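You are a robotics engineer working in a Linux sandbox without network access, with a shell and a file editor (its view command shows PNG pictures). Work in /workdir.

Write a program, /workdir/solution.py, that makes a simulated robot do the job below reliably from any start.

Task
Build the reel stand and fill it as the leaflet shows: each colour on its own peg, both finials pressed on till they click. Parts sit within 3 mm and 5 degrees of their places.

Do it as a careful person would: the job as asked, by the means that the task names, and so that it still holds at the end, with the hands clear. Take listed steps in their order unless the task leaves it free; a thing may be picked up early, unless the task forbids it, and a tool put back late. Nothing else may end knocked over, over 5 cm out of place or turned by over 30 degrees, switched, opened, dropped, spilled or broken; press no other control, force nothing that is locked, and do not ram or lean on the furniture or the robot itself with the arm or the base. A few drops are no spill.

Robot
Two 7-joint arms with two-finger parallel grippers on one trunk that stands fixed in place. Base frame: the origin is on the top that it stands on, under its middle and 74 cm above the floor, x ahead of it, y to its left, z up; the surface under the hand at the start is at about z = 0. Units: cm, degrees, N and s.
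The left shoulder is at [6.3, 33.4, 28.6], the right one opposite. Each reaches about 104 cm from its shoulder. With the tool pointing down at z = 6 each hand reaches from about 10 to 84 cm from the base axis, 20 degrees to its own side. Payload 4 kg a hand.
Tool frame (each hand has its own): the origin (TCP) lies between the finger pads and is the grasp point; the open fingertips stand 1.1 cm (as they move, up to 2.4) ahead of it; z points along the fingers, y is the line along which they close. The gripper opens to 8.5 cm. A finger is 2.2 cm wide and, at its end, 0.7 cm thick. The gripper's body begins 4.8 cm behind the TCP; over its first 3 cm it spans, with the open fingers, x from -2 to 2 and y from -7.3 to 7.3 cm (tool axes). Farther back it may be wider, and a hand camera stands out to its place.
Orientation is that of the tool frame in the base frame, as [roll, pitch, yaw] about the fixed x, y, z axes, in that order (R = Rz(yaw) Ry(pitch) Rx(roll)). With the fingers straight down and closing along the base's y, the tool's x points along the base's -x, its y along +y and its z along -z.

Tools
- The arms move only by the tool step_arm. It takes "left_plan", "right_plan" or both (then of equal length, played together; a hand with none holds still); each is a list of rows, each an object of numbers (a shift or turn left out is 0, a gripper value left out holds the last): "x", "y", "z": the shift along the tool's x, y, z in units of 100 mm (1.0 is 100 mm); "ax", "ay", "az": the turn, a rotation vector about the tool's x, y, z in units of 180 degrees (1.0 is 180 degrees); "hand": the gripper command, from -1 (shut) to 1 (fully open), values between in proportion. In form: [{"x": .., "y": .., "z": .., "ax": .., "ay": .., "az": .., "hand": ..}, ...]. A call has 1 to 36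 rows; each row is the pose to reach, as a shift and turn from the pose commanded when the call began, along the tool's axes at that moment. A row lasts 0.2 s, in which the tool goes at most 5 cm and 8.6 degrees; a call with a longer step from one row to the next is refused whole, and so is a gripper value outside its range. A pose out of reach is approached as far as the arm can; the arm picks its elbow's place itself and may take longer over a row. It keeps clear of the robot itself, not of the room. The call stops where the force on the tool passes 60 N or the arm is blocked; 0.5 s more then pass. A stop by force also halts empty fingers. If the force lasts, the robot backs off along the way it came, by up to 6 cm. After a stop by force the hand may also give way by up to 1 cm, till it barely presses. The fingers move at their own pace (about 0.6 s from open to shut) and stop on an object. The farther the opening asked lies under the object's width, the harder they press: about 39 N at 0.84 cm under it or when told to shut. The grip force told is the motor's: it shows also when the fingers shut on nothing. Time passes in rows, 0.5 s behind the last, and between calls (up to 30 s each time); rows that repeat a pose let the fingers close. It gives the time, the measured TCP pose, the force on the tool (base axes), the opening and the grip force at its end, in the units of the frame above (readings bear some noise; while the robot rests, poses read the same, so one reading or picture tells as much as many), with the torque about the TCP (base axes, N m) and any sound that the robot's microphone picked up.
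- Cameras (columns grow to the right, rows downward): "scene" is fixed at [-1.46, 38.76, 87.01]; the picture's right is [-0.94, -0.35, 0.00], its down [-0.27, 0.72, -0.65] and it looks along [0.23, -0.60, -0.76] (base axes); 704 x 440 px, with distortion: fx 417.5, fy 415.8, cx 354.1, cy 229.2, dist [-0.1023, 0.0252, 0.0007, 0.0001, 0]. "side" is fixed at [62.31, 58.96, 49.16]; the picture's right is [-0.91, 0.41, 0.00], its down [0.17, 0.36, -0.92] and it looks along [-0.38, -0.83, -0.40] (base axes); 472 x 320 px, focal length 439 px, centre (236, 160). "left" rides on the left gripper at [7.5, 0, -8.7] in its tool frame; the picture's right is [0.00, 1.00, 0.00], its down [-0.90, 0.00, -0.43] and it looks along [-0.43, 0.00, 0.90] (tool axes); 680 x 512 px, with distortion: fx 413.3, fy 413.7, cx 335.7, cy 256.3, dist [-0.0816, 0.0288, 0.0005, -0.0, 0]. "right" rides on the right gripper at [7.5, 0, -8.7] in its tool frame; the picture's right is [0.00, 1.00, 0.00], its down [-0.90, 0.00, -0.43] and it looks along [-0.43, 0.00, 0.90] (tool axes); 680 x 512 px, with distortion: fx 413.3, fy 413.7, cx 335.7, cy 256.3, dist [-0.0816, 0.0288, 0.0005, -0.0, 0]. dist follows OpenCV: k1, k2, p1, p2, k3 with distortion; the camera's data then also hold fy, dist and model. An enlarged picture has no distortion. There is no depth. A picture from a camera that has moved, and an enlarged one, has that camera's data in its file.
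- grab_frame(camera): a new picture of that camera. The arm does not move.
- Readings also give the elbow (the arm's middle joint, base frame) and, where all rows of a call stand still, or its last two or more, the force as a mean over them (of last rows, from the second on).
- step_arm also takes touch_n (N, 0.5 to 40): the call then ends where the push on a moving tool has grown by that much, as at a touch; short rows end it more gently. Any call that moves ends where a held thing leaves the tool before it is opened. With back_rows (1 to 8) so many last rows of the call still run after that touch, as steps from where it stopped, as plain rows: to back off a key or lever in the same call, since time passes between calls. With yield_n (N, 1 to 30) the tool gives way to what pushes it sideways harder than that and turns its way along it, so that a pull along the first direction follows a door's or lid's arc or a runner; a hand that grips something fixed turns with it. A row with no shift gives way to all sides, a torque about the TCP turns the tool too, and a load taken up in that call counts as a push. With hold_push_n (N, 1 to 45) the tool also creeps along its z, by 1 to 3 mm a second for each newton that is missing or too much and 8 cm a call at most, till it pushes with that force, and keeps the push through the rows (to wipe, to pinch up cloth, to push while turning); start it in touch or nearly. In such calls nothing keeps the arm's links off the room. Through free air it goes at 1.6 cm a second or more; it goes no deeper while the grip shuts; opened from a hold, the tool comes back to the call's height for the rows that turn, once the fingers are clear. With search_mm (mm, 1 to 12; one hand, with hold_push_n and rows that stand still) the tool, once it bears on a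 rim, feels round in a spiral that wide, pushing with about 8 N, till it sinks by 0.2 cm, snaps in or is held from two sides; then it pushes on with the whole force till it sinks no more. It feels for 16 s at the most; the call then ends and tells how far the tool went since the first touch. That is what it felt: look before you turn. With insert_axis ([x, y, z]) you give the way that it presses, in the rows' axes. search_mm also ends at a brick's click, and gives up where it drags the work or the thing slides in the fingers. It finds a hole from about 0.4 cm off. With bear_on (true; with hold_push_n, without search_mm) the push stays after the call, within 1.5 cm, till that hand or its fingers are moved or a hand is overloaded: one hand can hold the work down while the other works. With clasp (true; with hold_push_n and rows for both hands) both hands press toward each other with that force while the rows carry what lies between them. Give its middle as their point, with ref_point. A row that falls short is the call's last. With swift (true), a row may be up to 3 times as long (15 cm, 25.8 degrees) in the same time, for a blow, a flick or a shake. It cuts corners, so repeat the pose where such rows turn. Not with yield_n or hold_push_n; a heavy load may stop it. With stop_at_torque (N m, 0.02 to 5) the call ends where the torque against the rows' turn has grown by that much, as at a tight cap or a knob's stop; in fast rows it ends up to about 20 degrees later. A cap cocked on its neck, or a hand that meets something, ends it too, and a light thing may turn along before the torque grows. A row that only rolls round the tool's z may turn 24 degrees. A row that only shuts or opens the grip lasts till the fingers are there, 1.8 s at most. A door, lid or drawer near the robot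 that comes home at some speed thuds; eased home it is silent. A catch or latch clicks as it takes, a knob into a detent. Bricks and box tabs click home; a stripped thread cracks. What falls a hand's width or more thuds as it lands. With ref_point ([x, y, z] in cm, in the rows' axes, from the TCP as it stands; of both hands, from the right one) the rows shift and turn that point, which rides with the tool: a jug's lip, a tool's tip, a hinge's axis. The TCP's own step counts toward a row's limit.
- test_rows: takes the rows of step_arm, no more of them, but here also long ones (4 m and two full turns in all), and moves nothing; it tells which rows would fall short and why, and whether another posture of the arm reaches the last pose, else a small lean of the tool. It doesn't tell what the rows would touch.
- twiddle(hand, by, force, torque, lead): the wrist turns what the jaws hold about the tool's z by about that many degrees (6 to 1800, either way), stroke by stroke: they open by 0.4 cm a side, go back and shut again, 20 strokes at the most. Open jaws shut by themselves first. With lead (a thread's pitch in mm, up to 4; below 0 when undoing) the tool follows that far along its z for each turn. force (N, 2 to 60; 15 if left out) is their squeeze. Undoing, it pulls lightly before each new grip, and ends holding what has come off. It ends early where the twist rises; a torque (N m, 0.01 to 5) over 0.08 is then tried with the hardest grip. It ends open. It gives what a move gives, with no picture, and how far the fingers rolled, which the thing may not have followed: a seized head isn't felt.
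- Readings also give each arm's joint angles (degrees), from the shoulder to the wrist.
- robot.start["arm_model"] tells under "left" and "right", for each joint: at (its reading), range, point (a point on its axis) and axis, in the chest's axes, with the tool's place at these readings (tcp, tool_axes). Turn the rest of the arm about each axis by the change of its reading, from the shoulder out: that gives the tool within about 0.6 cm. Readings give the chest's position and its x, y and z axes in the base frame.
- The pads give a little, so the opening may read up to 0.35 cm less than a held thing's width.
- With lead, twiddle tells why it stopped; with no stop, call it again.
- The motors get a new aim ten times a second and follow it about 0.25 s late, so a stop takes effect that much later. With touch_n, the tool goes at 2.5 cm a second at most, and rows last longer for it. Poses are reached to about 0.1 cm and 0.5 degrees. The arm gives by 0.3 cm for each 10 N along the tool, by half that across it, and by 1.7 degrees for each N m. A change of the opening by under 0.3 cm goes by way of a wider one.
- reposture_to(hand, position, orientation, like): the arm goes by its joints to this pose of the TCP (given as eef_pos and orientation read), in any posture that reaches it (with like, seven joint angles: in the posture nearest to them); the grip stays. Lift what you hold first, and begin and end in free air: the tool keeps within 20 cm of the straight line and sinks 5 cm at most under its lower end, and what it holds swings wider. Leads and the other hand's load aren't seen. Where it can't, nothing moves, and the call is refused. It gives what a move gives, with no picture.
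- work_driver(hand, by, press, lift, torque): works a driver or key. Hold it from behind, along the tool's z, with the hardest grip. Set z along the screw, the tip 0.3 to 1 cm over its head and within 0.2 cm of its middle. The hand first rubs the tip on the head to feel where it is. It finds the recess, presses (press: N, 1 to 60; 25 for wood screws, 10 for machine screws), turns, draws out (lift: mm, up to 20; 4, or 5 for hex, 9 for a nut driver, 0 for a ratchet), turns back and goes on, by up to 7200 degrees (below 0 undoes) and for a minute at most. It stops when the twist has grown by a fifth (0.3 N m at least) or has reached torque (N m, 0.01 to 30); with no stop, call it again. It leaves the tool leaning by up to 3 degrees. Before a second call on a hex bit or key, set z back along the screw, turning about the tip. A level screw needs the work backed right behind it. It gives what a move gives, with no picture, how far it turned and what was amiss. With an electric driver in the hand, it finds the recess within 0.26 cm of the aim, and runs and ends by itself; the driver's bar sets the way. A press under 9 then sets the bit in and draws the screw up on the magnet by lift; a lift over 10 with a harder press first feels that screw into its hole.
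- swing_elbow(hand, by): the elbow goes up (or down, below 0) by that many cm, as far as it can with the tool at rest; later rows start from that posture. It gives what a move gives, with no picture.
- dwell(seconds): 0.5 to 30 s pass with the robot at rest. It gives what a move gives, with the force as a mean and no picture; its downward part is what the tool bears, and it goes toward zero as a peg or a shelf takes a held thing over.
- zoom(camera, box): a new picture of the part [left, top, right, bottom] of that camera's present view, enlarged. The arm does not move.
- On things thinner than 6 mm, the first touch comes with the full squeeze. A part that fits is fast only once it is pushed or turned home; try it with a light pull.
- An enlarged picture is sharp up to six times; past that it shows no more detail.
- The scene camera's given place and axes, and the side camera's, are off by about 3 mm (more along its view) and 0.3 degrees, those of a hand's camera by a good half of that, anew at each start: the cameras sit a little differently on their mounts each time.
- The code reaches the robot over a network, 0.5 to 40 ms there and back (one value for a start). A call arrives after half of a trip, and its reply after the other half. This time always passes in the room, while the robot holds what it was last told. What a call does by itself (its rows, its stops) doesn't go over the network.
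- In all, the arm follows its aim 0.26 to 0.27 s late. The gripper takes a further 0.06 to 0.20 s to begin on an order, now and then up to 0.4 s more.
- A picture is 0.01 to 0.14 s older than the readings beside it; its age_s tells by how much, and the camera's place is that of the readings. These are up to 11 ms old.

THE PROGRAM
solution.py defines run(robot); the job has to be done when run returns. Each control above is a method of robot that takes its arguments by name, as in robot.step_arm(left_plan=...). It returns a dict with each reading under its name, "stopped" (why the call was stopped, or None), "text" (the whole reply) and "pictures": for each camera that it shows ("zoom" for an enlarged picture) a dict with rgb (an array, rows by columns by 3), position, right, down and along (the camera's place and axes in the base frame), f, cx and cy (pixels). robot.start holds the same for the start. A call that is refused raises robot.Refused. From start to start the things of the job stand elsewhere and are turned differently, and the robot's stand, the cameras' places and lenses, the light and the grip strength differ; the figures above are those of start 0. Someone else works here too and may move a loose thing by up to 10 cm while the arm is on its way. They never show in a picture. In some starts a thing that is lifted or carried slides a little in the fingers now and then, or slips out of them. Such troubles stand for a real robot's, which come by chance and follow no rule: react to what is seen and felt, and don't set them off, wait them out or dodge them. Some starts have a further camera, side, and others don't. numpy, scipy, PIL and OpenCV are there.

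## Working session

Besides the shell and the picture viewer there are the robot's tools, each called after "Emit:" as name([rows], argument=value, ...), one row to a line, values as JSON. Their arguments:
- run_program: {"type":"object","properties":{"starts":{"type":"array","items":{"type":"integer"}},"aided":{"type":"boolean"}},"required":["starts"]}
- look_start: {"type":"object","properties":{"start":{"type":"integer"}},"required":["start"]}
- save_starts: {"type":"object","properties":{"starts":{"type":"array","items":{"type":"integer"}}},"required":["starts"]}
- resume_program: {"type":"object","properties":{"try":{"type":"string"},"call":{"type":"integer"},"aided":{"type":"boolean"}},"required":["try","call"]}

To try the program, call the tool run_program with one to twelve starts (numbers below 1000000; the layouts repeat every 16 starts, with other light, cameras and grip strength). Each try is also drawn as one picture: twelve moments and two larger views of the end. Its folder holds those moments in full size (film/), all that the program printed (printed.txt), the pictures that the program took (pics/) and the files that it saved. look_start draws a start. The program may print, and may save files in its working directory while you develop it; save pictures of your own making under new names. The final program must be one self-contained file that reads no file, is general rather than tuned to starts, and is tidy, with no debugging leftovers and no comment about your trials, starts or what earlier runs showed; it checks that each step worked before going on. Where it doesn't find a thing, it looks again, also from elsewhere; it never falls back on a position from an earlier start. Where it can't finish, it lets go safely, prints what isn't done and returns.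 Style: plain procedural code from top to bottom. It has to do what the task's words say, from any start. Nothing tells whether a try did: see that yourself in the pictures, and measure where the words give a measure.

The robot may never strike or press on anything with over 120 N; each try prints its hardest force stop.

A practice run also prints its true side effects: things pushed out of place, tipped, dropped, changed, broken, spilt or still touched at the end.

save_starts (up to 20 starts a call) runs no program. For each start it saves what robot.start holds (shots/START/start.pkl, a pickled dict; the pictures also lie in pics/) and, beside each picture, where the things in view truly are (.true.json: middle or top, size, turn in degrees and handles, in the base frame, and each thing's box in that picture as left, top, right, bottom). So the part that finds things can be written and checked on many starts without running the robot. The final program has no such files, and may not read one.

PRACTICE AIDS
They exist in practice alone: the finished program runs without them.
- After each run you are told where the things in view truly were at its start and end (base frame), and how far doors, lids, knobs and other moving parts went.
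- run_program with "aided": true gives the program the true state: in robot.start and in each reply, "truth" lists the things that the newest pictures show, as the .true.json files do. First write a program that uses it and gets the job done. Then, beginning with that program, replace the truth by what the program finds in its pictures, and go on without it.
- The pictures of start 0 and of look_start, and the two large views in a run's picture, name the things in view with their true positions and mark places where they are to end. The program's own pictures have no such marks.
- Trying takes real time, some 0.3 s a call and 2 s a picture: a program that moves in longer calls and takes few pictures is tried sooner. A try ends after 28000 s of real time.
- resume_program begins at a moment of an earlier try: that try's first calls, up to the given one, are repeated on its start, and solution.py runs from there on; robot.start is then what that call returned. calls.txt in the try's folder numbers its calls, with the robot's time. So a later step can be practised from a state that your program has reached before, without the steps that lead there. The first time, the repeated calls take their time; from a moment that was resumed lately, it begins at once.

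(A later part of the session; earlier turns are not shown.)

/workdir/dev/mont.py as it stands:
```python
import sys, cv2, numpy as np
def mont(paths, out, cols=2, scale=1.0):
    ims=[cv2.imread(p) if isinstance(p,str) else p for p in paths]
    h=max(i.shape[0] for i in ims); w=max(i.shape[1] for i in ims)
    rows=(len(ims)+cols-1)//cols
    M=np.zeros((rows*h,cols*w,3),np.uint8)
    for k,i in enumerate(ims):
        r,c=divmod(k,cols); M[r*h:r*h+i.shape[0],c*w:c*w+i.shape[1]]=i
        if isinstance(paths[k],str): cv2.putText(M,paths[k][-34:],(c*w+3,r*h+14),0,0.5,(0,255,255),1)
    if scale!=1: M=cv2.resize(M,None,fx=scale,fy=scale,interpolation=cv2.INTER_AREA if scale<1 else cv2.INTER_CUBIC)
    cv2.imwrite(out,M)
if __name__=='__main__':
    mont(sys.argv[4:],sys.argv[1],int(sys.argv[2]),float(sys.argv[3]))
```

View /workdir/view/a.png

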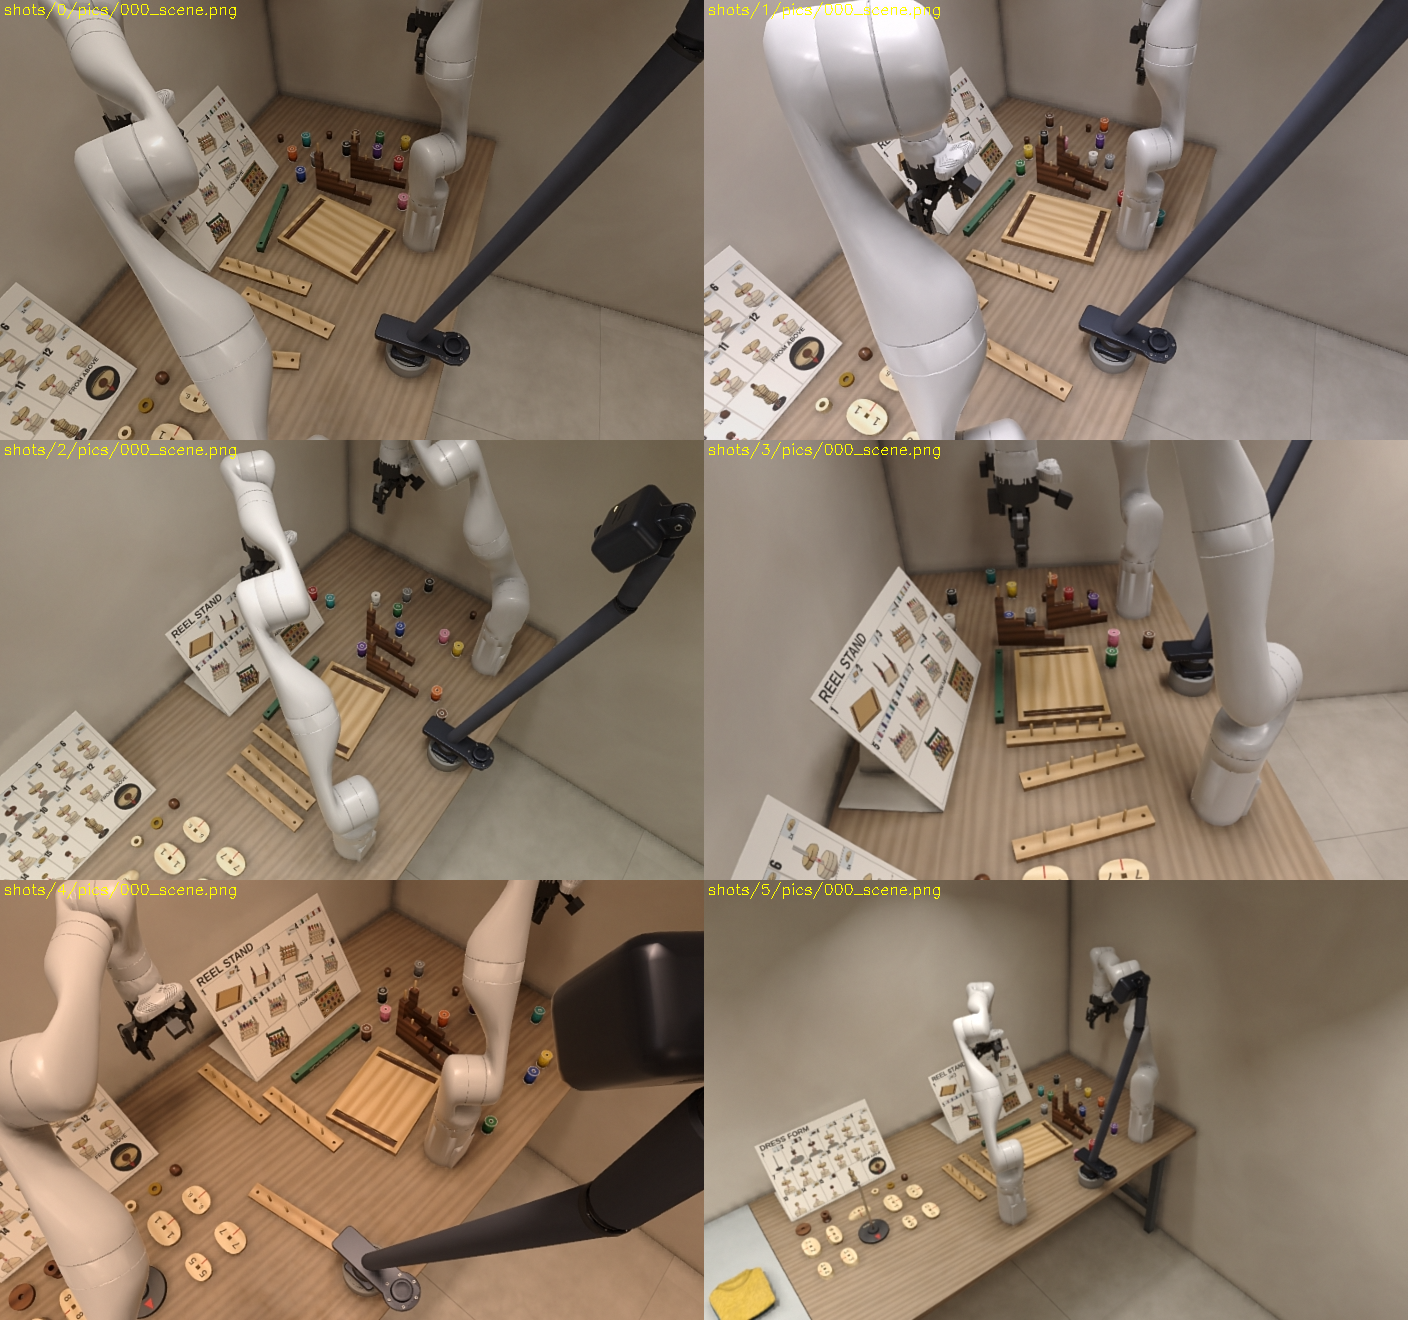

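View /workdir/view/b.png

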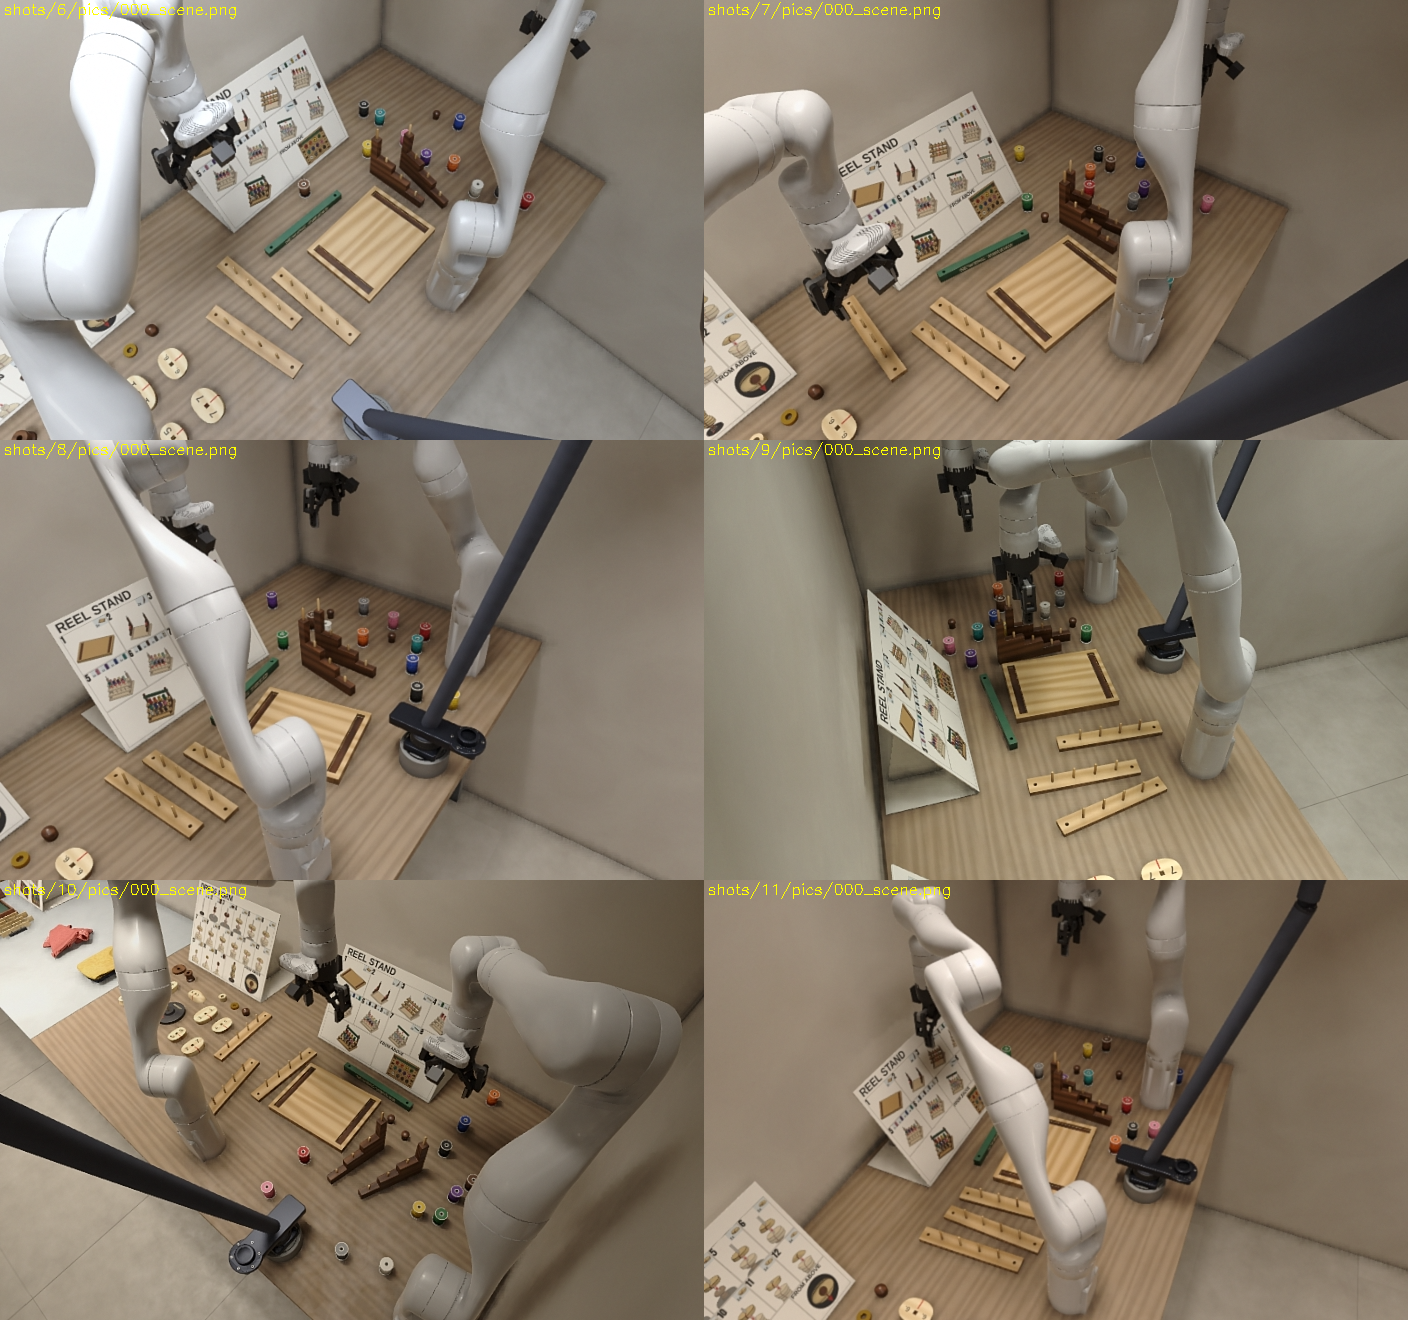

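View /workdir/view/c.png

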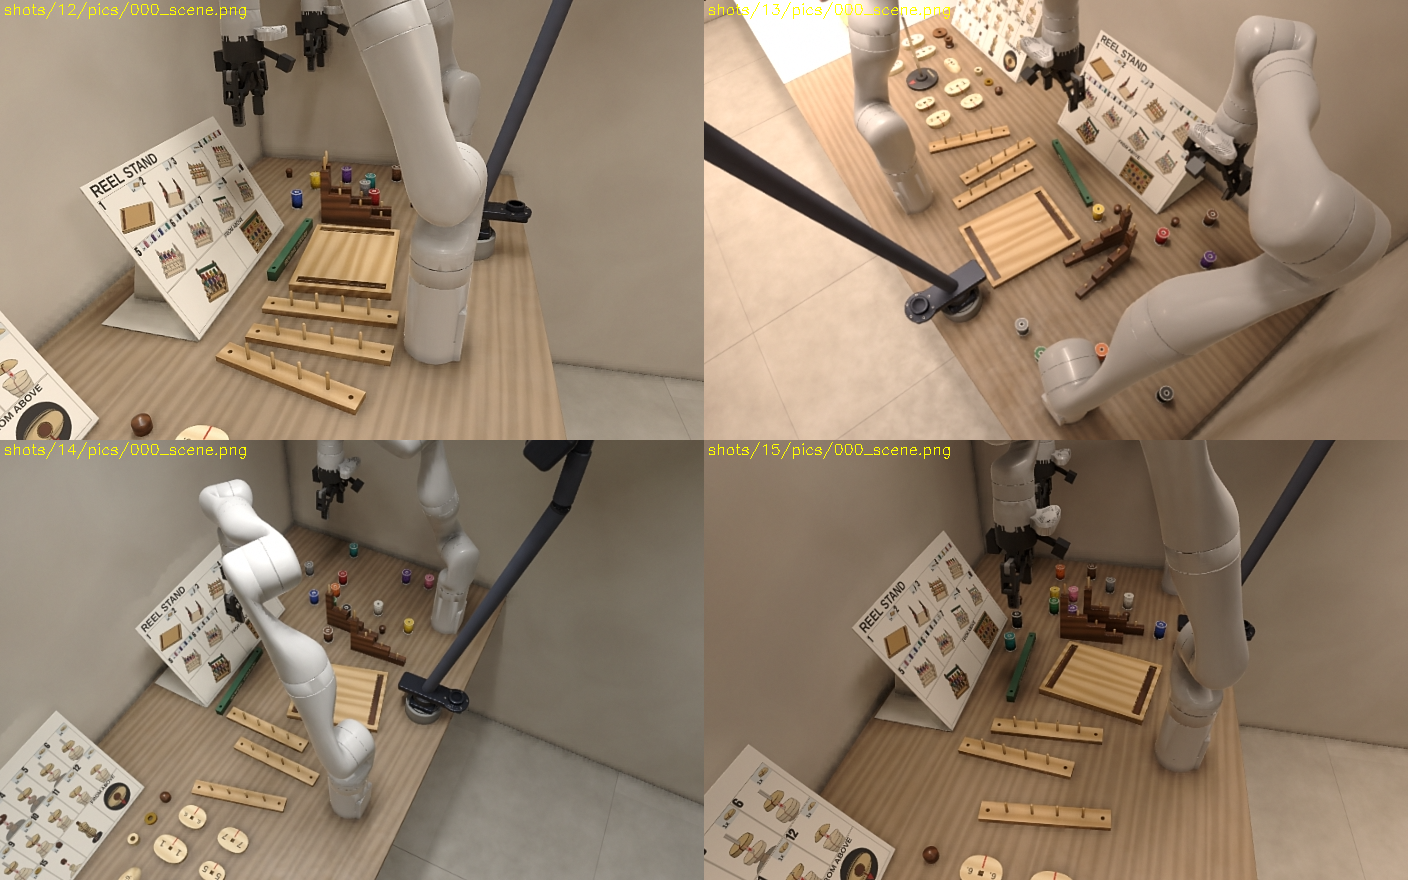

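```bash
cd /workdir; cat > dev/lib0.py <<'E'
import numpy as np, cv2, pickle, json
from scipy.spatial.transform import Rotation as Rot
S = {}
def note(r):
    S['r'] = r
    return r
def pose(h):
    r = S['r']
    return np.array(r[h+'_eef_pos'], float), Rot.from_euler('xyz', r[h+'_orientation'], degrees=True).as_matrix()
def down(yaw=0, pitch=0, roll=0):
    return (Rot.from_euler('z', yaw, degrees=True)*Rot.from_euler('y', -pitch, degrees=True)*Rot.from_euler('x', roll, degrees=True)).as_matrix() @ np.diag([-1., 1, -1])
def rows_to(h, p, R, step=4.5, astep=8.0, hand=None):
    p0, R0 = pose(h)
    d = R0.T @ (np.array(p, float)-p0); w = Rot.from_matrix(R0.T @ R).as_rotvec(degrees=True)
    n = max(1, int(np.ceil(max(np.linalg.norm(d)/step, np.linalg.norm(w)/astep))))
    rows = []
    for i in range(1, n+1):
        a = i/n
        row = dict(zip(('x','y','z','ax','ay','az'), map(float, list(d*a/10)+list(w*a/180))))
        if hand is not None: row['hand'] = hand
        rows.append(row)
    return rows
def go(h, p, R, step=4.5, hand=None, **kw):
    while True:
        rows = rows_to(h, p, R, step, hand=hand)
        r = note(S['robot'].step_arm(**{h+'_plan': rows[:36]}, **kw))
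        if len(rows) <= 36 or r['stopped']: break
    q, Q = pose(h)
    print('go', h, np.round(p,2), 'err', np.round(q-p,2), round(float(np.linalg.norm(Rot.from_matrix(Q.T@R).as_rotvec(degrees=True))),2), r['stopped'], 'F', r[h+'_wrist_force'], 'w', r[h+'_grip_width'], 'J', r[h+'_joint angles'], 't', r['time'])
    return r
def snap(cam, name, box=None):
    r = note(S['robot'].grab_frame(camera=cam) if box is None else S['robot'].zoom(camera=cam, box=list(box)))
    pic = r['pictures'][cam if box is None else 'zoom']
    pickle.dump(r, open(name+'.pkl', 'wb'))
    cv2.imwrite(name+'.png', pic['rgb'][..., ::-1])
    return pic
E
cat dev/lib0.py > solution.py; cat >> solution.py <<'E'
def run(robot):
    S['robot']=robot; note(robot.start)
    print([a for a in dir(robot) if not a.startswith('_')])
    r=go('left',[38,-22,36],down(0,30))
    print(r['text']); print(r.keys(), r['pictures'].keys())
    snap('left','leaf')
    print(S['r']['text']); print(S['r'].keys())
    for i,(x,y) in enumerate([(80,80),(330,80),(80,250),(330,250)]):
        p=snap('left','leafz%d'%i,(x,y,x+270,y+200))
    print(S['r']['text']); print({k:(v.shape if k=='rgb' else v) for k,v in p.items()})
    go('left',[27,-25,25],down(0,-25))
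    snap('left','base')
    print(json.dumps(S['r'].get('truth')))
    go('left',[32,-3,25],down(0,-25))
    snap('left','rails')
    go('left',[38,-25,15],down(0,0))
    snap('left','bar')
    print(json.dumps(S['r'].get('truth')))
    go('left',[30,-22,22],down(-90,30))
    snap('left','cheek')
    go('left',[35,10,35],down(0,0))
    go('right',[48,-62,15],down(0,0))
    snap('right','fin')
    print(json.dumps(S['r'].get('truth')))
E
```

```text
(no output)
```

Emit:
run_program(starts=[0], aided=true)

```text
start 0: the program crashed; ended at 2 s after 6 calls; force stops 0; side effects: none; picture: runs/002_start0/film.png
truly, at the start (base frame, cm): reel stand base middle [26.8, -25.7, 0.9], turned 168.0 degrees; stepped cheek middle [30.9, -41.3, 8.4], turned -94.0 degrees; stepped cheek middle [23.5, -50.5, 8.4], turned -87.0 degrees; peg rail middle [38.9, -7.5, 2.2], turned 1.0 degrees; peg rail middle [29.5, -0.3, 2.2], turned -5.0 degrees; peg rail middle [32.9, 13.0, 2.2], turned -163.0 degrees; white thread reel middle [6.1, -56.4, 2.2], turned 30.0 degrees; grey thread reel middle [44.0, -50.8, 2.2], turned 35.0 degrees; brown thread reel middle [36.3, -65.6, 2.2], turned -59.0 degrees; black thread reel middle [36.9, -59.2, 2.2], turned -106.0 degrees; teal thread reel middle [50.8, -58.8, 2.2], turned -6.0 degrees; blue thread reel middle [45.3, -42.9, 2.2], turned 86.0 degrees; purple thread reel middle [27.3, -61.2, 2.2], turned 65.0 degrees; pink thread reel middle [13.6, -42.6, 2.2], turned -99.0 degrees; red thread reel middle [19.4, -57.9, 2.2], turned 148.0 degrees; orange thread reel middle [51.9, -50.8, 2.2], turned 90.0 degrees
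truly, at the end (base frame, cm): reel stand base middle [26.8, -25.7, 0.9], turned 168.0 degrees; stepped cheek middle [30.9, -41.3, 8.4], turned -94.0 degrees; stepped cheek middle [23.5, -50.5, 8.4], turned -87.0 degrees; peg rail middle [38.9, -7.5, 2.2], turned 1.0 degrees; peg rail middle [29.5, -0.3, 2.2], turned -5.0 degrees; peg rail middle [32.9, 13.0, 2.2], turned -163.0 degrees; white thread reel middle [6.1, -56.4, 2.2], turned 30.0 degrees; grey thread reel middle [44.0, -50.8, 2.2], turned 35.0 degrees; brown thread reel middle [36.3, -65.6, 2.2], turned -59.0 degrees; black thread reel middle [36.9, -59.2, 2.2], turned -106.0 degrees; teal thread reel middle [50.8, -58.8, 2.2], turned -6.0 degrees; blue thread reel middle [45.3, -42.9, 2.2], turned 86.0 degrees; purple thread reel middle [27.3, -61.2, 2.2], turned 65.0 degrees; pink thread reel middle [13.6, -42.6, 2.2], turned -99.0 degrees; red thread reel middle [19.4, -57.9, 2.2], turned 148.0 degrees; orange thread reel middle [51.9, -50.8, 2.2], turned 90.0 degrees
['Refused', 'start']
go left [ 38 -22  36] err [ 0.14 -0.31  0.13] 0.32 None F [0.9, -0.2, 0.2] w 8.51 J [73.3, 38.9, 0.2, 48.1, 28.8, 84.4, 105.9] t 1.8
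time: 1.8
left_eef_pos: [38.14, -22.31, 36.13]
left_orientation: [-180.0, 30.1, -179.7]
left_wrist_force: [0.9, -0.2, 0.2]
left_moment: [0.0, -0.03, 0.02]
left_grip_width: 8.51
left_grip_force: 0.1
left_joint angles: [73.3, 38.9, 0.2, 48.1, 28.8, 84.4, 105.9]
left_elbow: [14.04, 8.01, 61.2]
right_eef_pos: [17.09, -66.22, 32.23]
right_orientation: [-180.0, 0.0, -180.0]
right_wrist_force: [0.3, -0.1, 0.1]
right_moment: [0.0, 0.01, 0.04]
right_grip_width: 8.53
right_grip_force: 0.0
right_joint angles: [-42.9, 6.0, 32.5, 98.2, -3.3, 76.8, -104.0]
right_elbow: [8.68, -36.76, 70.22]
left joints allow a turn about the tool's z of: [70.0, -310.0]
chest position: [-0.01, 0.01, 28.58]
chest axes: [[1.0, 0.0, 0.0], [0.0, 1.0, 0.0], [0.0, 0.0, 1.0]]
dict_keys(['stopped', 'text', 'time', 'left_eef_pos', 'left_orientation', 'left_wrist_force', 'left_moment', 'left_grip_width', 'left_grip_force', 'left_joint angles', 'left_elbow', 'right_eef_pos', 'right_orientation', 'right_wrist_force', 'right_moment', 'right_grip_width', 'right_grip_force', 'right_joint angles', 'right_elbow', "left joints allow a turn about the tool's z of", 'chest position', 'chest axes', 'truth', 'pictures']) dict_keys([])
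taken
dict_keys(['stopped', 'text', 'taken', 'truth', 'pictures'])
2.41 times; it has an f, cx and cy of its own
{'position': array([ 27.24, -22.32,  39.85]), 'right': array([-3.7e-03,  1.0e+00, -7.0e-04]), 'down': array([0.5649, 0.0027, 0.8251]), 'along': array([ 0.8251,  0.0026, -0.5649]), 'f': 997.6, 'cx': 13.9, 'cy': 21.0, 'age_s': 0.05, 'rgb': (513, 680, 3)}
Traceback (most recent call last):
  File "solution.py", line 47, in run
    go('left',[27,-25,25],down(0,-25))
    ~~^^^^^^^^^^^^^^^^^^^^^^^^^^^^^^^^
  File "solution.py", line 25, in go
    rows = rows_to(h, p, R, step, hand=hand)
  File "solution.py", line 13, in rows_to
    p0, R0 = pose(h)
             ~~~~^^^
  File "solution.py", line 9, in pose
    return np.array(r[h+'_eef_pos'], float), Rot.from_euler('xyz', r[h+'_orientation'], degrees=True).as_matrix()
                    ~^^^^^^^^^^^^^^
KeyError: 'left_eef_pos'
```

```bash
cd /workdir; ls -R runs/002_start0 | head -50; cat runs/002_start0/calls.txt | cut -c1-200; python3 dev/mont.py view/a.png 2 1 runs/002_start0/leafz{0,1,2,3}.png; python3 -c "
import cv2
cv2.imwrite('view/a.png',cv2.imread('view/a.png')[::-1,::-1])"
```

```text
runs/002_start0:
calls.txt
film
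film.png
leaf.pkl
leaf.png
leafz0.pkl
leafz0.png
leafz1.pkl
leafz1.png
leafz2.pkl
leafz2.png
leafz3.pkl
leafz3.png
pics
printed.txt
solution.py

runs/002_start0/film:
00_0s.png
01_0s.png
02_0s.png
03_0s.png
04_0s.png
05_0s.png
06_2s.png
07_2s.png
08_2s.png
09_2s.png
10_2s.png
11_2s.png

runs/002_start0/pics:
000_left.json
000_left.png
000_right.json
000_right.png
000_scene.json
000_scene.png
000_side.json
000_side.png
002_left.json
002_left.png
003_zoom.json
003_zoom.png
004_zoom.json
004_zoom.png
005_zoom.json
005_zoom.png
006_zoom.json
1 1.8 s step_arm
2 1.9 s grab_frame
3 1.9 s zoom
4 2.0 s zoom
5 2.1 s zoom
6 2.1 s zoom
```

View /workdir/view/a.png

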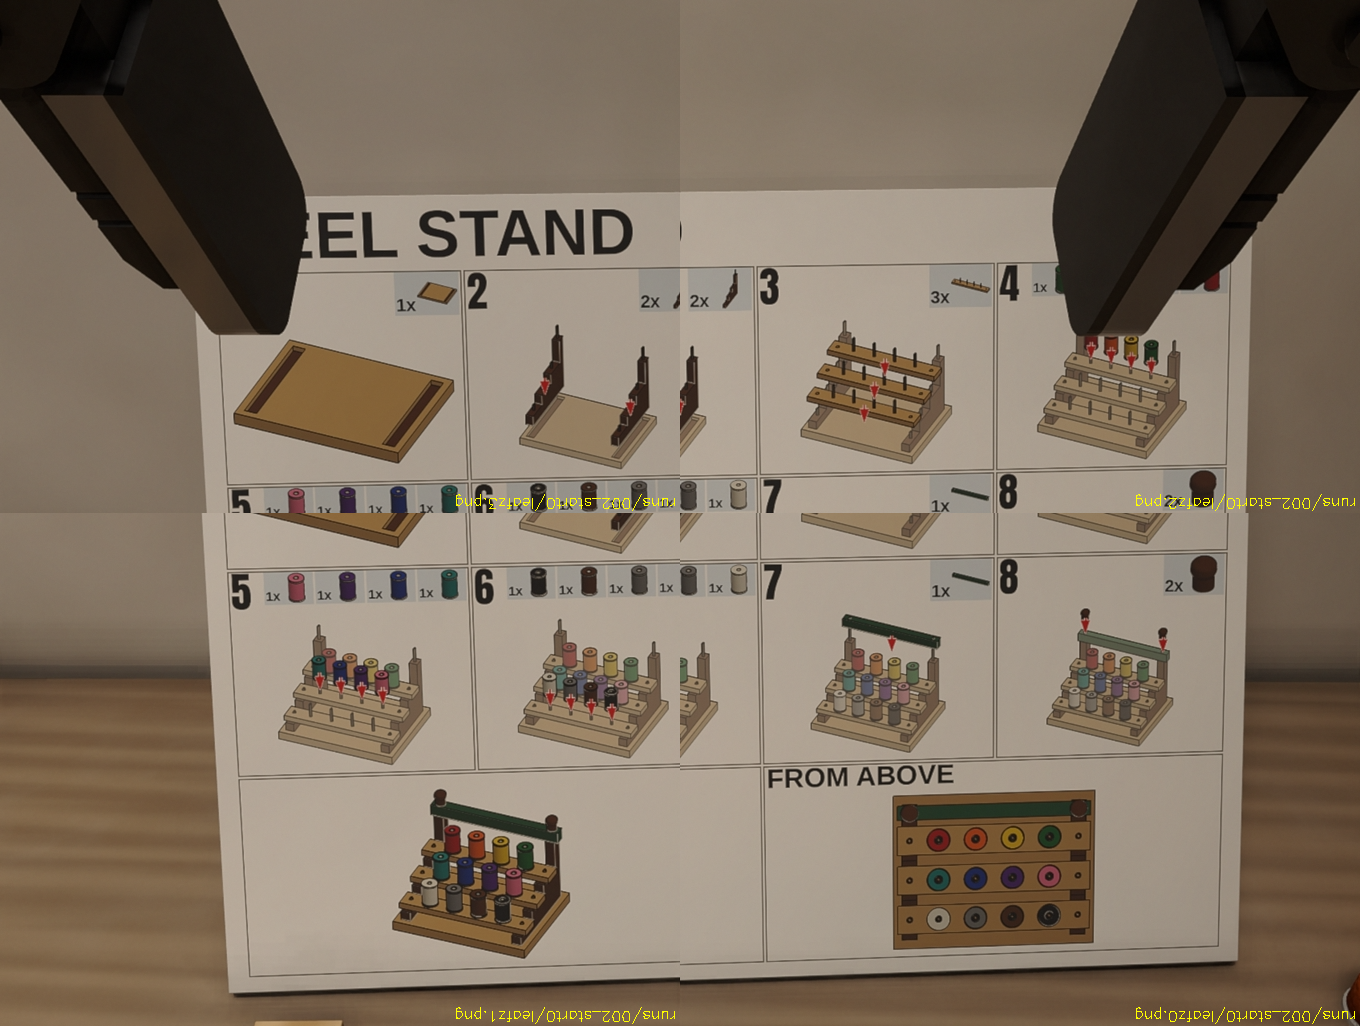

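```bash
cd /workdir; python3 - <<'E'
s=open('dev/lib0.py').read()
s=s.replace("r = note(S['robot'].grab_frame(camera=cam) if box is None else S['robot'].zoom(camera=cam, box=list(box)))","r = (S['robot'].grab_frame(camera=cam) if box is None else S['robot'].zoom(camera=cam, box=list(box)))\n    S['truth']=r.get('truth'); r['state']={k:v for k,v in S['r'].items() if k!='pictures'}")
open('dev/lib0.py','w').write(s)
E
cat dev/lib0.py > solution.py; cat >> solution.py <<'E'
def run(robot):
    S['robot']=robot; note(robot.start)
    def tr():
        print([t for t in S['truth'] if 'thread' not in t['name'] and t['name'] not in ('peg rail','stepped cheek','reel stand base')], len(S['truth']))
    go('left',[40,-3,30],down(0,0))
    go('left',[30,-25,18],down(0,-25))
    snap('left','base'); tr()
    go('left',[37,-3,18],down(0,-25))
    snap('left','rails')
    go('left',[38,-25,15],down(0,0))
    snap('left','bar'); tr()
    go('left',[32,-22,20],down(0,0))
    go('left',[30,-27,14],down(-90,30))
    snap('left','cheek')
    go('left',[35,10,35],down(0,0))
    go('right',[46,-62,30],down(0,0))
    go('right',[46,-62,10],down(0,0))
    snap('right','fin'); tr()
    go('right',[46,-62,30],down(0,0))
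    go('right',[33,-46,25],down(0,-25))
    snap('right','cheektop'); tr()
E
```

```text
(no output)
```

Emit:
run_program(starts=[0], aided=true)

```text
start 0: the program ran to its end; ended at 25 s after 17 calls; force stops 0; side effects: none; picture: runs/003_start0/film.png
truly, at the start (base frame, cm): reel stand base middle [26.8, -25.7, 0.9], turned 168.0 degrees; stepped cheek middle [30.9, -41.3, 8.4], turned -94.0 degrees; stepped cheek middle [23.5, -50.5, 8.4], turned -87.0 degrees; peg rail middle [38.9, -7.5, 2.2], turned 1.0 degrees; peg rail middle [29.5, -0.3, 2.2], turned -5.0 degrees; peg rail middle [32.9, 13.0, 2.2], turned -163.0 degrees; white thread reel middle [6.1, -56.4, 2.2], turned 30.0 degrees; grey thread reel middle [44.0, -50.8, 2.2], turned 35.0 degrees; brown thread reel middle [36.3, -65.6, 2.2], turned -59.0 degrees; black thread reel middle [36.9, -59.2, 2.2], turned -106.0 degrees; teal thread reel middle [50.8, -58.8, 2.2], turned -6.0 degrees; blue thread reel middle [45.3, -42.9, 2.2], turned 86.0 degrees; purple thread reel middle [27.3, -61.2, 2.2], turned 65.0 degrees; pink thread reel middle [13.6, -42.6, 2.2], turned -99.0 degrees; red thread reel middle [19.4, -57.9, 2.2], turned 148.0 degrees; orange thread reel middle [51.9, -50.8, 2.2], turned 90.0 degrees
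truly, at the end (base frame, cm): reel stand base middle [26.8, -25.7, 0.9], turned 168.0 degrees; stepped cheek middle [30.9, -41.3, 8.4], turned -94.0 degrees; stepped cheek middle [23.5, -50.5, 8.4], turned -87.0 degrees; peg rail middle [38.9, -7.5, 2.2], turned 1.0 degrees; peg rail middle [29.5, -0.3, 2.2], turned -5.0 degrees; peg rail middle [32.9, 13.0, 2.2], turned -163.0 degrees; white thread reel middle [6.1, -56.4, 2.2], turned 30.0 degrees; grey thread reel middle [44.0, -50.8, 2.2], turned 35.0 degrees; brown thread reel middle [36.3, -65.6, 2.2], turned -59.0 degrees; black thread reel middle [36.9, -59.2, 2.2], turned -106.0 degrees; teal thread reel middle [50.8, -58.8, 2.2], turned -6.0 degrees; blue thread reel middle [45.3, -42.9, 2.2], turned 86.0 degrees; purple thread reel middle [27.3, -61.2, 2.2], turned 65.0 degrees; pink thread reel middle [13.6, -42.6, 2.2], turned -99.0 degrees; red thread reel middle [19.4, -57.9, 2.2], turned 148.0 degrees; orange thread reel middle [51.9, -50.8, 2.2], turned 90.0 degrees
go left [40 -3 30] err [-0.24 -0.12  0.06] 0.14 None F [-0.5, 0.0, -0.1] w 8.51 J [40.2, 26.6, -10.9, 73.6, 5.0, 80.2, 129.1] t 1.6
go left [ 30 -25  18] err [ 0.18  0.21 -0.02] 0.3 None F [-0.6, -0.8, 0.6] w 8.51 J [53.5, 63.6, -15.9, 30.3, -8.0, 99.0, 117.7] t 4.3
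[] 16
go left [37 -3 18] err [ 0.15 -0.32  0.17] 0.21 None F [0.0, -0.2, -0.7] w 8.51 J [31.0, 44.4, -16.2, 71.1, -5.9, 84.0, 136.9] t 6.3
go left [ 38 -25  15] err [ 0.24 -0.02  0.18] 0.32 None F [-0.8, 0.6, 0.1] w 8.51 J [58.3, 57.5, -7.8, 42.4, 6.6, 80.3, 116.1] t 8.7
[] 16
go left [ 32 -22  20] err [-0.32  0.42  0.13] 0.22 None F [0.2, 0.3, -0.1] w 8.51 J [61.6, 45.2, -6.9, 58.4, 5.0, 76.5, 112.5] t 9.9
go left [ 30 -27  14] err [-0.13 -0.05 -0.47] 0.45 None F [0.5, 0.4, 0.4] w 8.51 J [36.3, 48.5, -45.0, 90.3, 42.9, 28.0, 173.9] t 12.9
go left [35 10 35] err [ 0.19 -0.01  0.1 ] 0.28 None F [0.1, -0.2, 0.0] w 8.51 J [4.5, 11.7, -41.4, 88.4, 7.6, 82.7, 134.0] t 16.1
go right [ 46 -62  30] err [-0.04 -0.19 -0.06] 0.0 None F [-0.8, 0.4, 0.4] w 8.53 J [-22.1, 26.7, 23.4, 74.6, -10.4, 80.8, -135.1] t 18.8
go right [ 46 -62  10] err [ 0.11 -0.02  0.1 ] 0.0 None F [-0.4, 0.6, 0.0] w 8.53 J [-23.7, 38.7, 19.6, 93.9, -15.8, 50.1, -130.4] t 21.2
[] 16
go right [ 46 -62  30] err [-0.13  0.03  0.07] 0.14 None F [-0.3, -0.1, -1.0] w 8.53 J [-22.0, 26.3, 23.1, 74.9, -10.1, 80.6, -135.4] t 22.8
go right [ 33 -46  25] err [0.11 0.28 0.05] 0.1 None F [0.5, -0.5, -0.2] w 8.53 J [-2.4, 20.6, 21.0, 98.8, 2.5, 84.9, -157.2] t 25.1
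[] 16
```

```bash
cd /workdir; python3 dev/mont.py view/a.png 2 1 runs/003_start0/{base,rails,bar,cheek,fin,cheektop}.png
```

```text
(no output)
```

View /workdir/view/a.png

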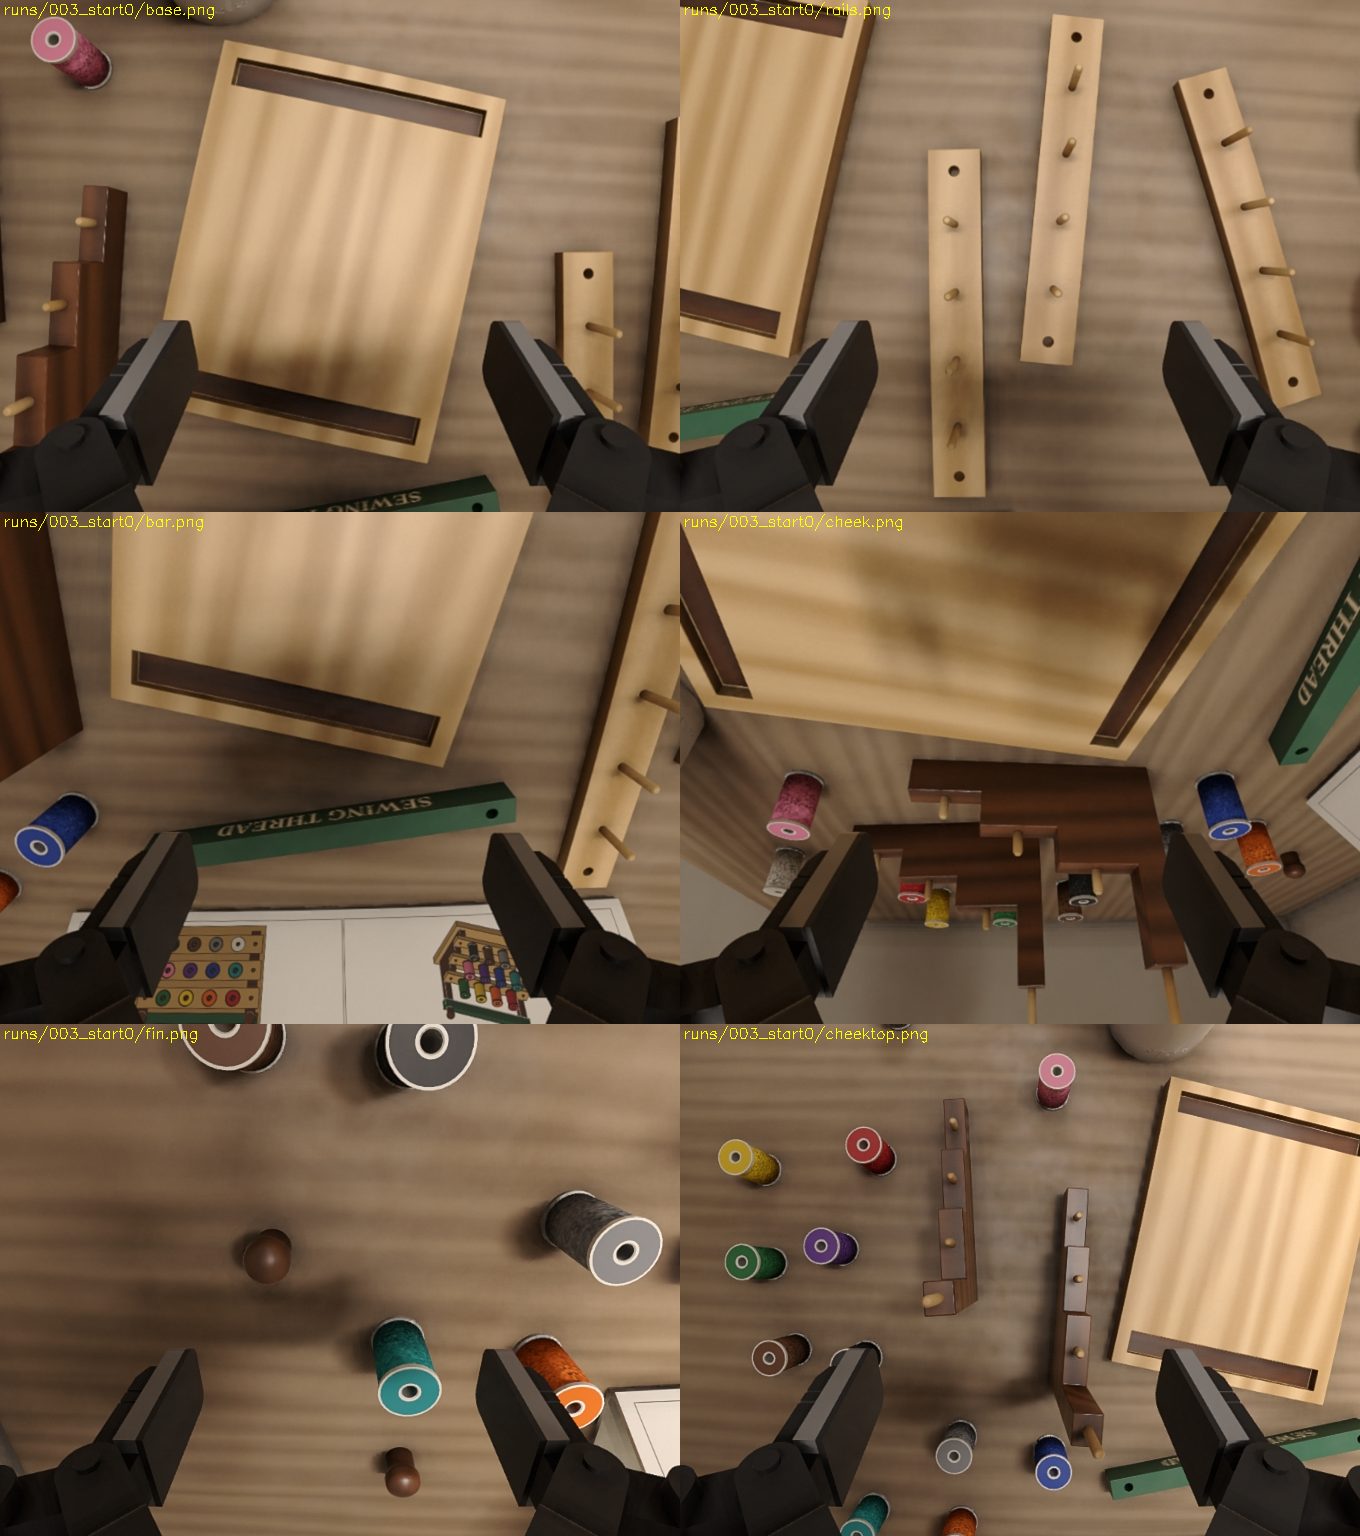

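```bash
cd /workdir
cat > dev/kin_test.py <<'E'
import pickle, numpy as np
from scipy.spatial.transform import Rotation as Rot
np.set_printoptions(precision=2,suppress=True,linewidth=150)
def fk(m,q):
    R=np.eye(3);t=np.zeros(3);P=[];A=[]
    for p,a,q0,qi in zip(m['point'],m['axis'],m['at'],q):
        p=np.array(p);a=np.array(a)
        P.append(R@p+t);A.append(R@a)
        Q=Rot.from_rotvec(a*np.radians(qi-q0)).as_matrix()
        t=t+R@(p-Q@p);R=R@Q
    return R@np.array(m['tcp'])+t,R@np.array(m['tool_axes']).T,np.array(P),np.array(A)
for s in (0,3):
    d=pickle.load(open(f'shots/{s}/start.pkl','rb'))
    for h in ('left','right'):
        p,R,P,A=fk(d['arm_model'][h],np.zeros(7))
        print(h,p,R.ravel());print(np.c_[P,A])
for s in range(16):
    d=pickle.load(open(f'shots/{s}/start.pkl','rb'))
    o=[]
    for h in ('left','right'):
        c=d['pictures'][h];R=Rot.from_euler('xyz',d[h+'_orientation'],degrees=True).as_matrix()
        o+=[R.T@(c['position']-d[h+'_eef_pos']),np.degrees(np.arcsin((R.T@c['along'])[:2]))]
    print(s,*o,c['f'],c['cx'],c['cy'],c['rgb'].shape[:2],c.get('dist',[0])[0],d['left_joint angles'][-1],d['right_joint angles'][-1])
E
python3 dev/kin_test.py
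```

```text
left [  6.    32.87 104.47] [-1.  0. -0. -0. -1. -0. -0. -0.  1.]
[[  6.    33.   -12.83   0.     0.    -1.  ]
 [  6.    33.54   0.    -0.     1.     0.  ]
 [  6.    34.18  21.04   0.    -0.     1.  ]
 [  6.    33.54  42.08  -0.     1.     0.  ]
 [  6.    32.9   62.92  -0.    -0.     1.  ]
 [  6.    32.88  73.52  -0.     1.     0.  ]
 [  6.    32.86  90.27  -0.    -0.     1.  ]]
right [  5.99 -32.87 104.46] [-1. -0.  0.  0. -1. -0.  0. -0.  1.]
[[  6.   -33.   -12.83   0.     0.     1.  ]
 [  5.99 -33.54   0.     0.     1.     0.  ]
 [  6.   -34.18  21.05  -0.     0.    -1.  ]
 [  6.   -33.54  42.08   0.     1.     0.  ]
 [  6.   -32.9   62.92   0.    -0.    -1.  ]
 [  5.99 -32.88  73.51   0.     1.     0.  ]
 [  5.99 -32.87  90.26  -0.     0.    -1.  ]]
left [  5.99  32.86 104.46] [-1.  0. -0. -0. -1.  0. -0.  0.  1.]
[[  6.    33.   -12.83   0.     0.    -1.  ]
 [  6.    33.53   0.     0.     1.     0.  ]
 [  5.99  34.18  21.04  -0.     0.     1.  ]
 [  6.    33.53  42.08  -0.     1.    -0.  ]
 [  6.    32.9   62.92  -0.    -0.     1.  ]
 [  5.99  32.88  73.51  -0.     1.    -0.  ]
 [  5.99  32.86  90.26  -0.     0.     1.  ]]
right [  5.99 -32.87 104.46] [-1.  0. -0. -0. -1. -0. -0. -0.  1.]
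[[  6.   -33.   -12.83   0.     0.     1.  ]
 [  6.   -33.54   0.    -0.     1.     0.  ]
 [  6.   -34.17  21.05   0.    -0.    -1.  ]
 [  6.   -33.54  42.08  -0.     1.     0.  ]
 [  6.   -32.9   62.91   0.     0.    -1.  ]
 [  5.99 -32.88  73.51  -0.     1.     0.  ]
 [  5.99 -32.86  90.26   0.     0.    -1.  ]]
0 [ 7.53  0.06 -8.73] [-25.53  -0.08] [ 7.43  0.01 -8.83] [-25.53  -0.02] 413.3 335.7 256.3 (512, 680) -0.0816 141.2 -103.9
1 [ 7.51 -0.03 -8.73] [-25.42   0.06] [ 7.5  -0.08 -8.8 ] [-25.47   0.01] 413.3 335.7 256.3 (512, 680) -0.0816 133.8 -104.0
2 [ 7.51  0.   -8.72] [-25.53   0.01] [ 7.38 -0.08 -8.85] [-25.48  -0.04] 413.3 335.7 256.3 (512, 680) -0.0816 142.2 -143.0
3 [ 7.49  0.02 -8.73] [-25.53  -0.07] [ 7.48 -0.13 -8.82] [-25.52  -0.02] 413.3 335.7 256.3 (512, 680) -0.0816 131.5 -146.2
4 [ 7.51 -0.02 -8.72] [-25.53  -0.11] [ 7.54  0.13 -8.83] [-25.53  -0.13] 413.3 335.7 256.3 (512, 680) -0.0816 140.3 -94.0
5 [ 7.51  0.03 -8.7 ] [-25.59  -0.09] [ 7.46 -0.11 -8.84] [-25.56  -0.04] 413.3 335.7 256.3 (512, 680) -0.0816 141.9 -148.8
6 [ 7.52 -0.02 -8.71] [-25.55   0.1 ] [ 7.6  -0.03 -8.78] [-25.56   0.1 ] 413.3 335.7 256.3 (512, 680) -0.0816 135.2 -98.9
7 [ 7.49 -0.   -8.74] [-25.52   0.  ] [ 7.44 -0.06 -8.79] [-25.51  -0.02] 413.3 335.7 256.3 (512, 680) -0.0816 133.7 -95.7
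8 [ 7.53 -0.04 -8.73] [-25.52   0.04] [ 7.59  0.07 -8.82] [-25.49  -0.  ] 413.3 335.7 256.3 (512, 680) -0.0816 140.7 -149.3
9 [ 7.5   0.01 -8.7 ] [-25.52   0.01] [ 7.38  0.07 -8.81] [-25.46  -0.  ] 413.3 335.7 256.3 (512, 680) -0.0816 134.6 -127.3
10 [ 7.49 -0.04 -8.68] [-25.39  -0.02] [ 7.59 -0.04 -8.8 ] [-25.42  -0.02] 413.3 335.7 256.3 (512, 680) -0.0816 136.4 138.0
11 [ 7.53  0.02 -8.71] [-25.47  -0.05] [ 7.45  0.1  -8.82] [-25.5   -0.05] 413.3 335.7 256.3 (512, 680) -0.0816 138.5 -145.2
12 [ 7.56 -0.   -8.69] [-25.48   0.02] [ 7.59  0.05 -8.83] [-25.45  -0.03] 413.3 335.7 256.3 (512, 680) -0.0816 138.2 -143.2
13 [ 7.54 -0.04 -8.72] [-25.47  -0.06] [ 7.61  0.02 -8.81] [-25.46  -0.12] 413.3 335.7 256.3 (512, 680) -0.0816 145.1 139.8
14 [ 7.53 -0.03 -8.7 ] [-25.44  -0.06] [ 7.59  0.06 -8.86] [-25.38  -0.12] 413.3 335.7 256.3 (512, 680) -0.0816 140.1 -152.1
15 [ 7.51 -0.05 -8.7 ] [-25.5    0.01] [ 7.64  0.02 -8.84] [-25.51   0.02] 413.3 335.7 256.3 (512, 680) -0.0816 142.4 160.8
```

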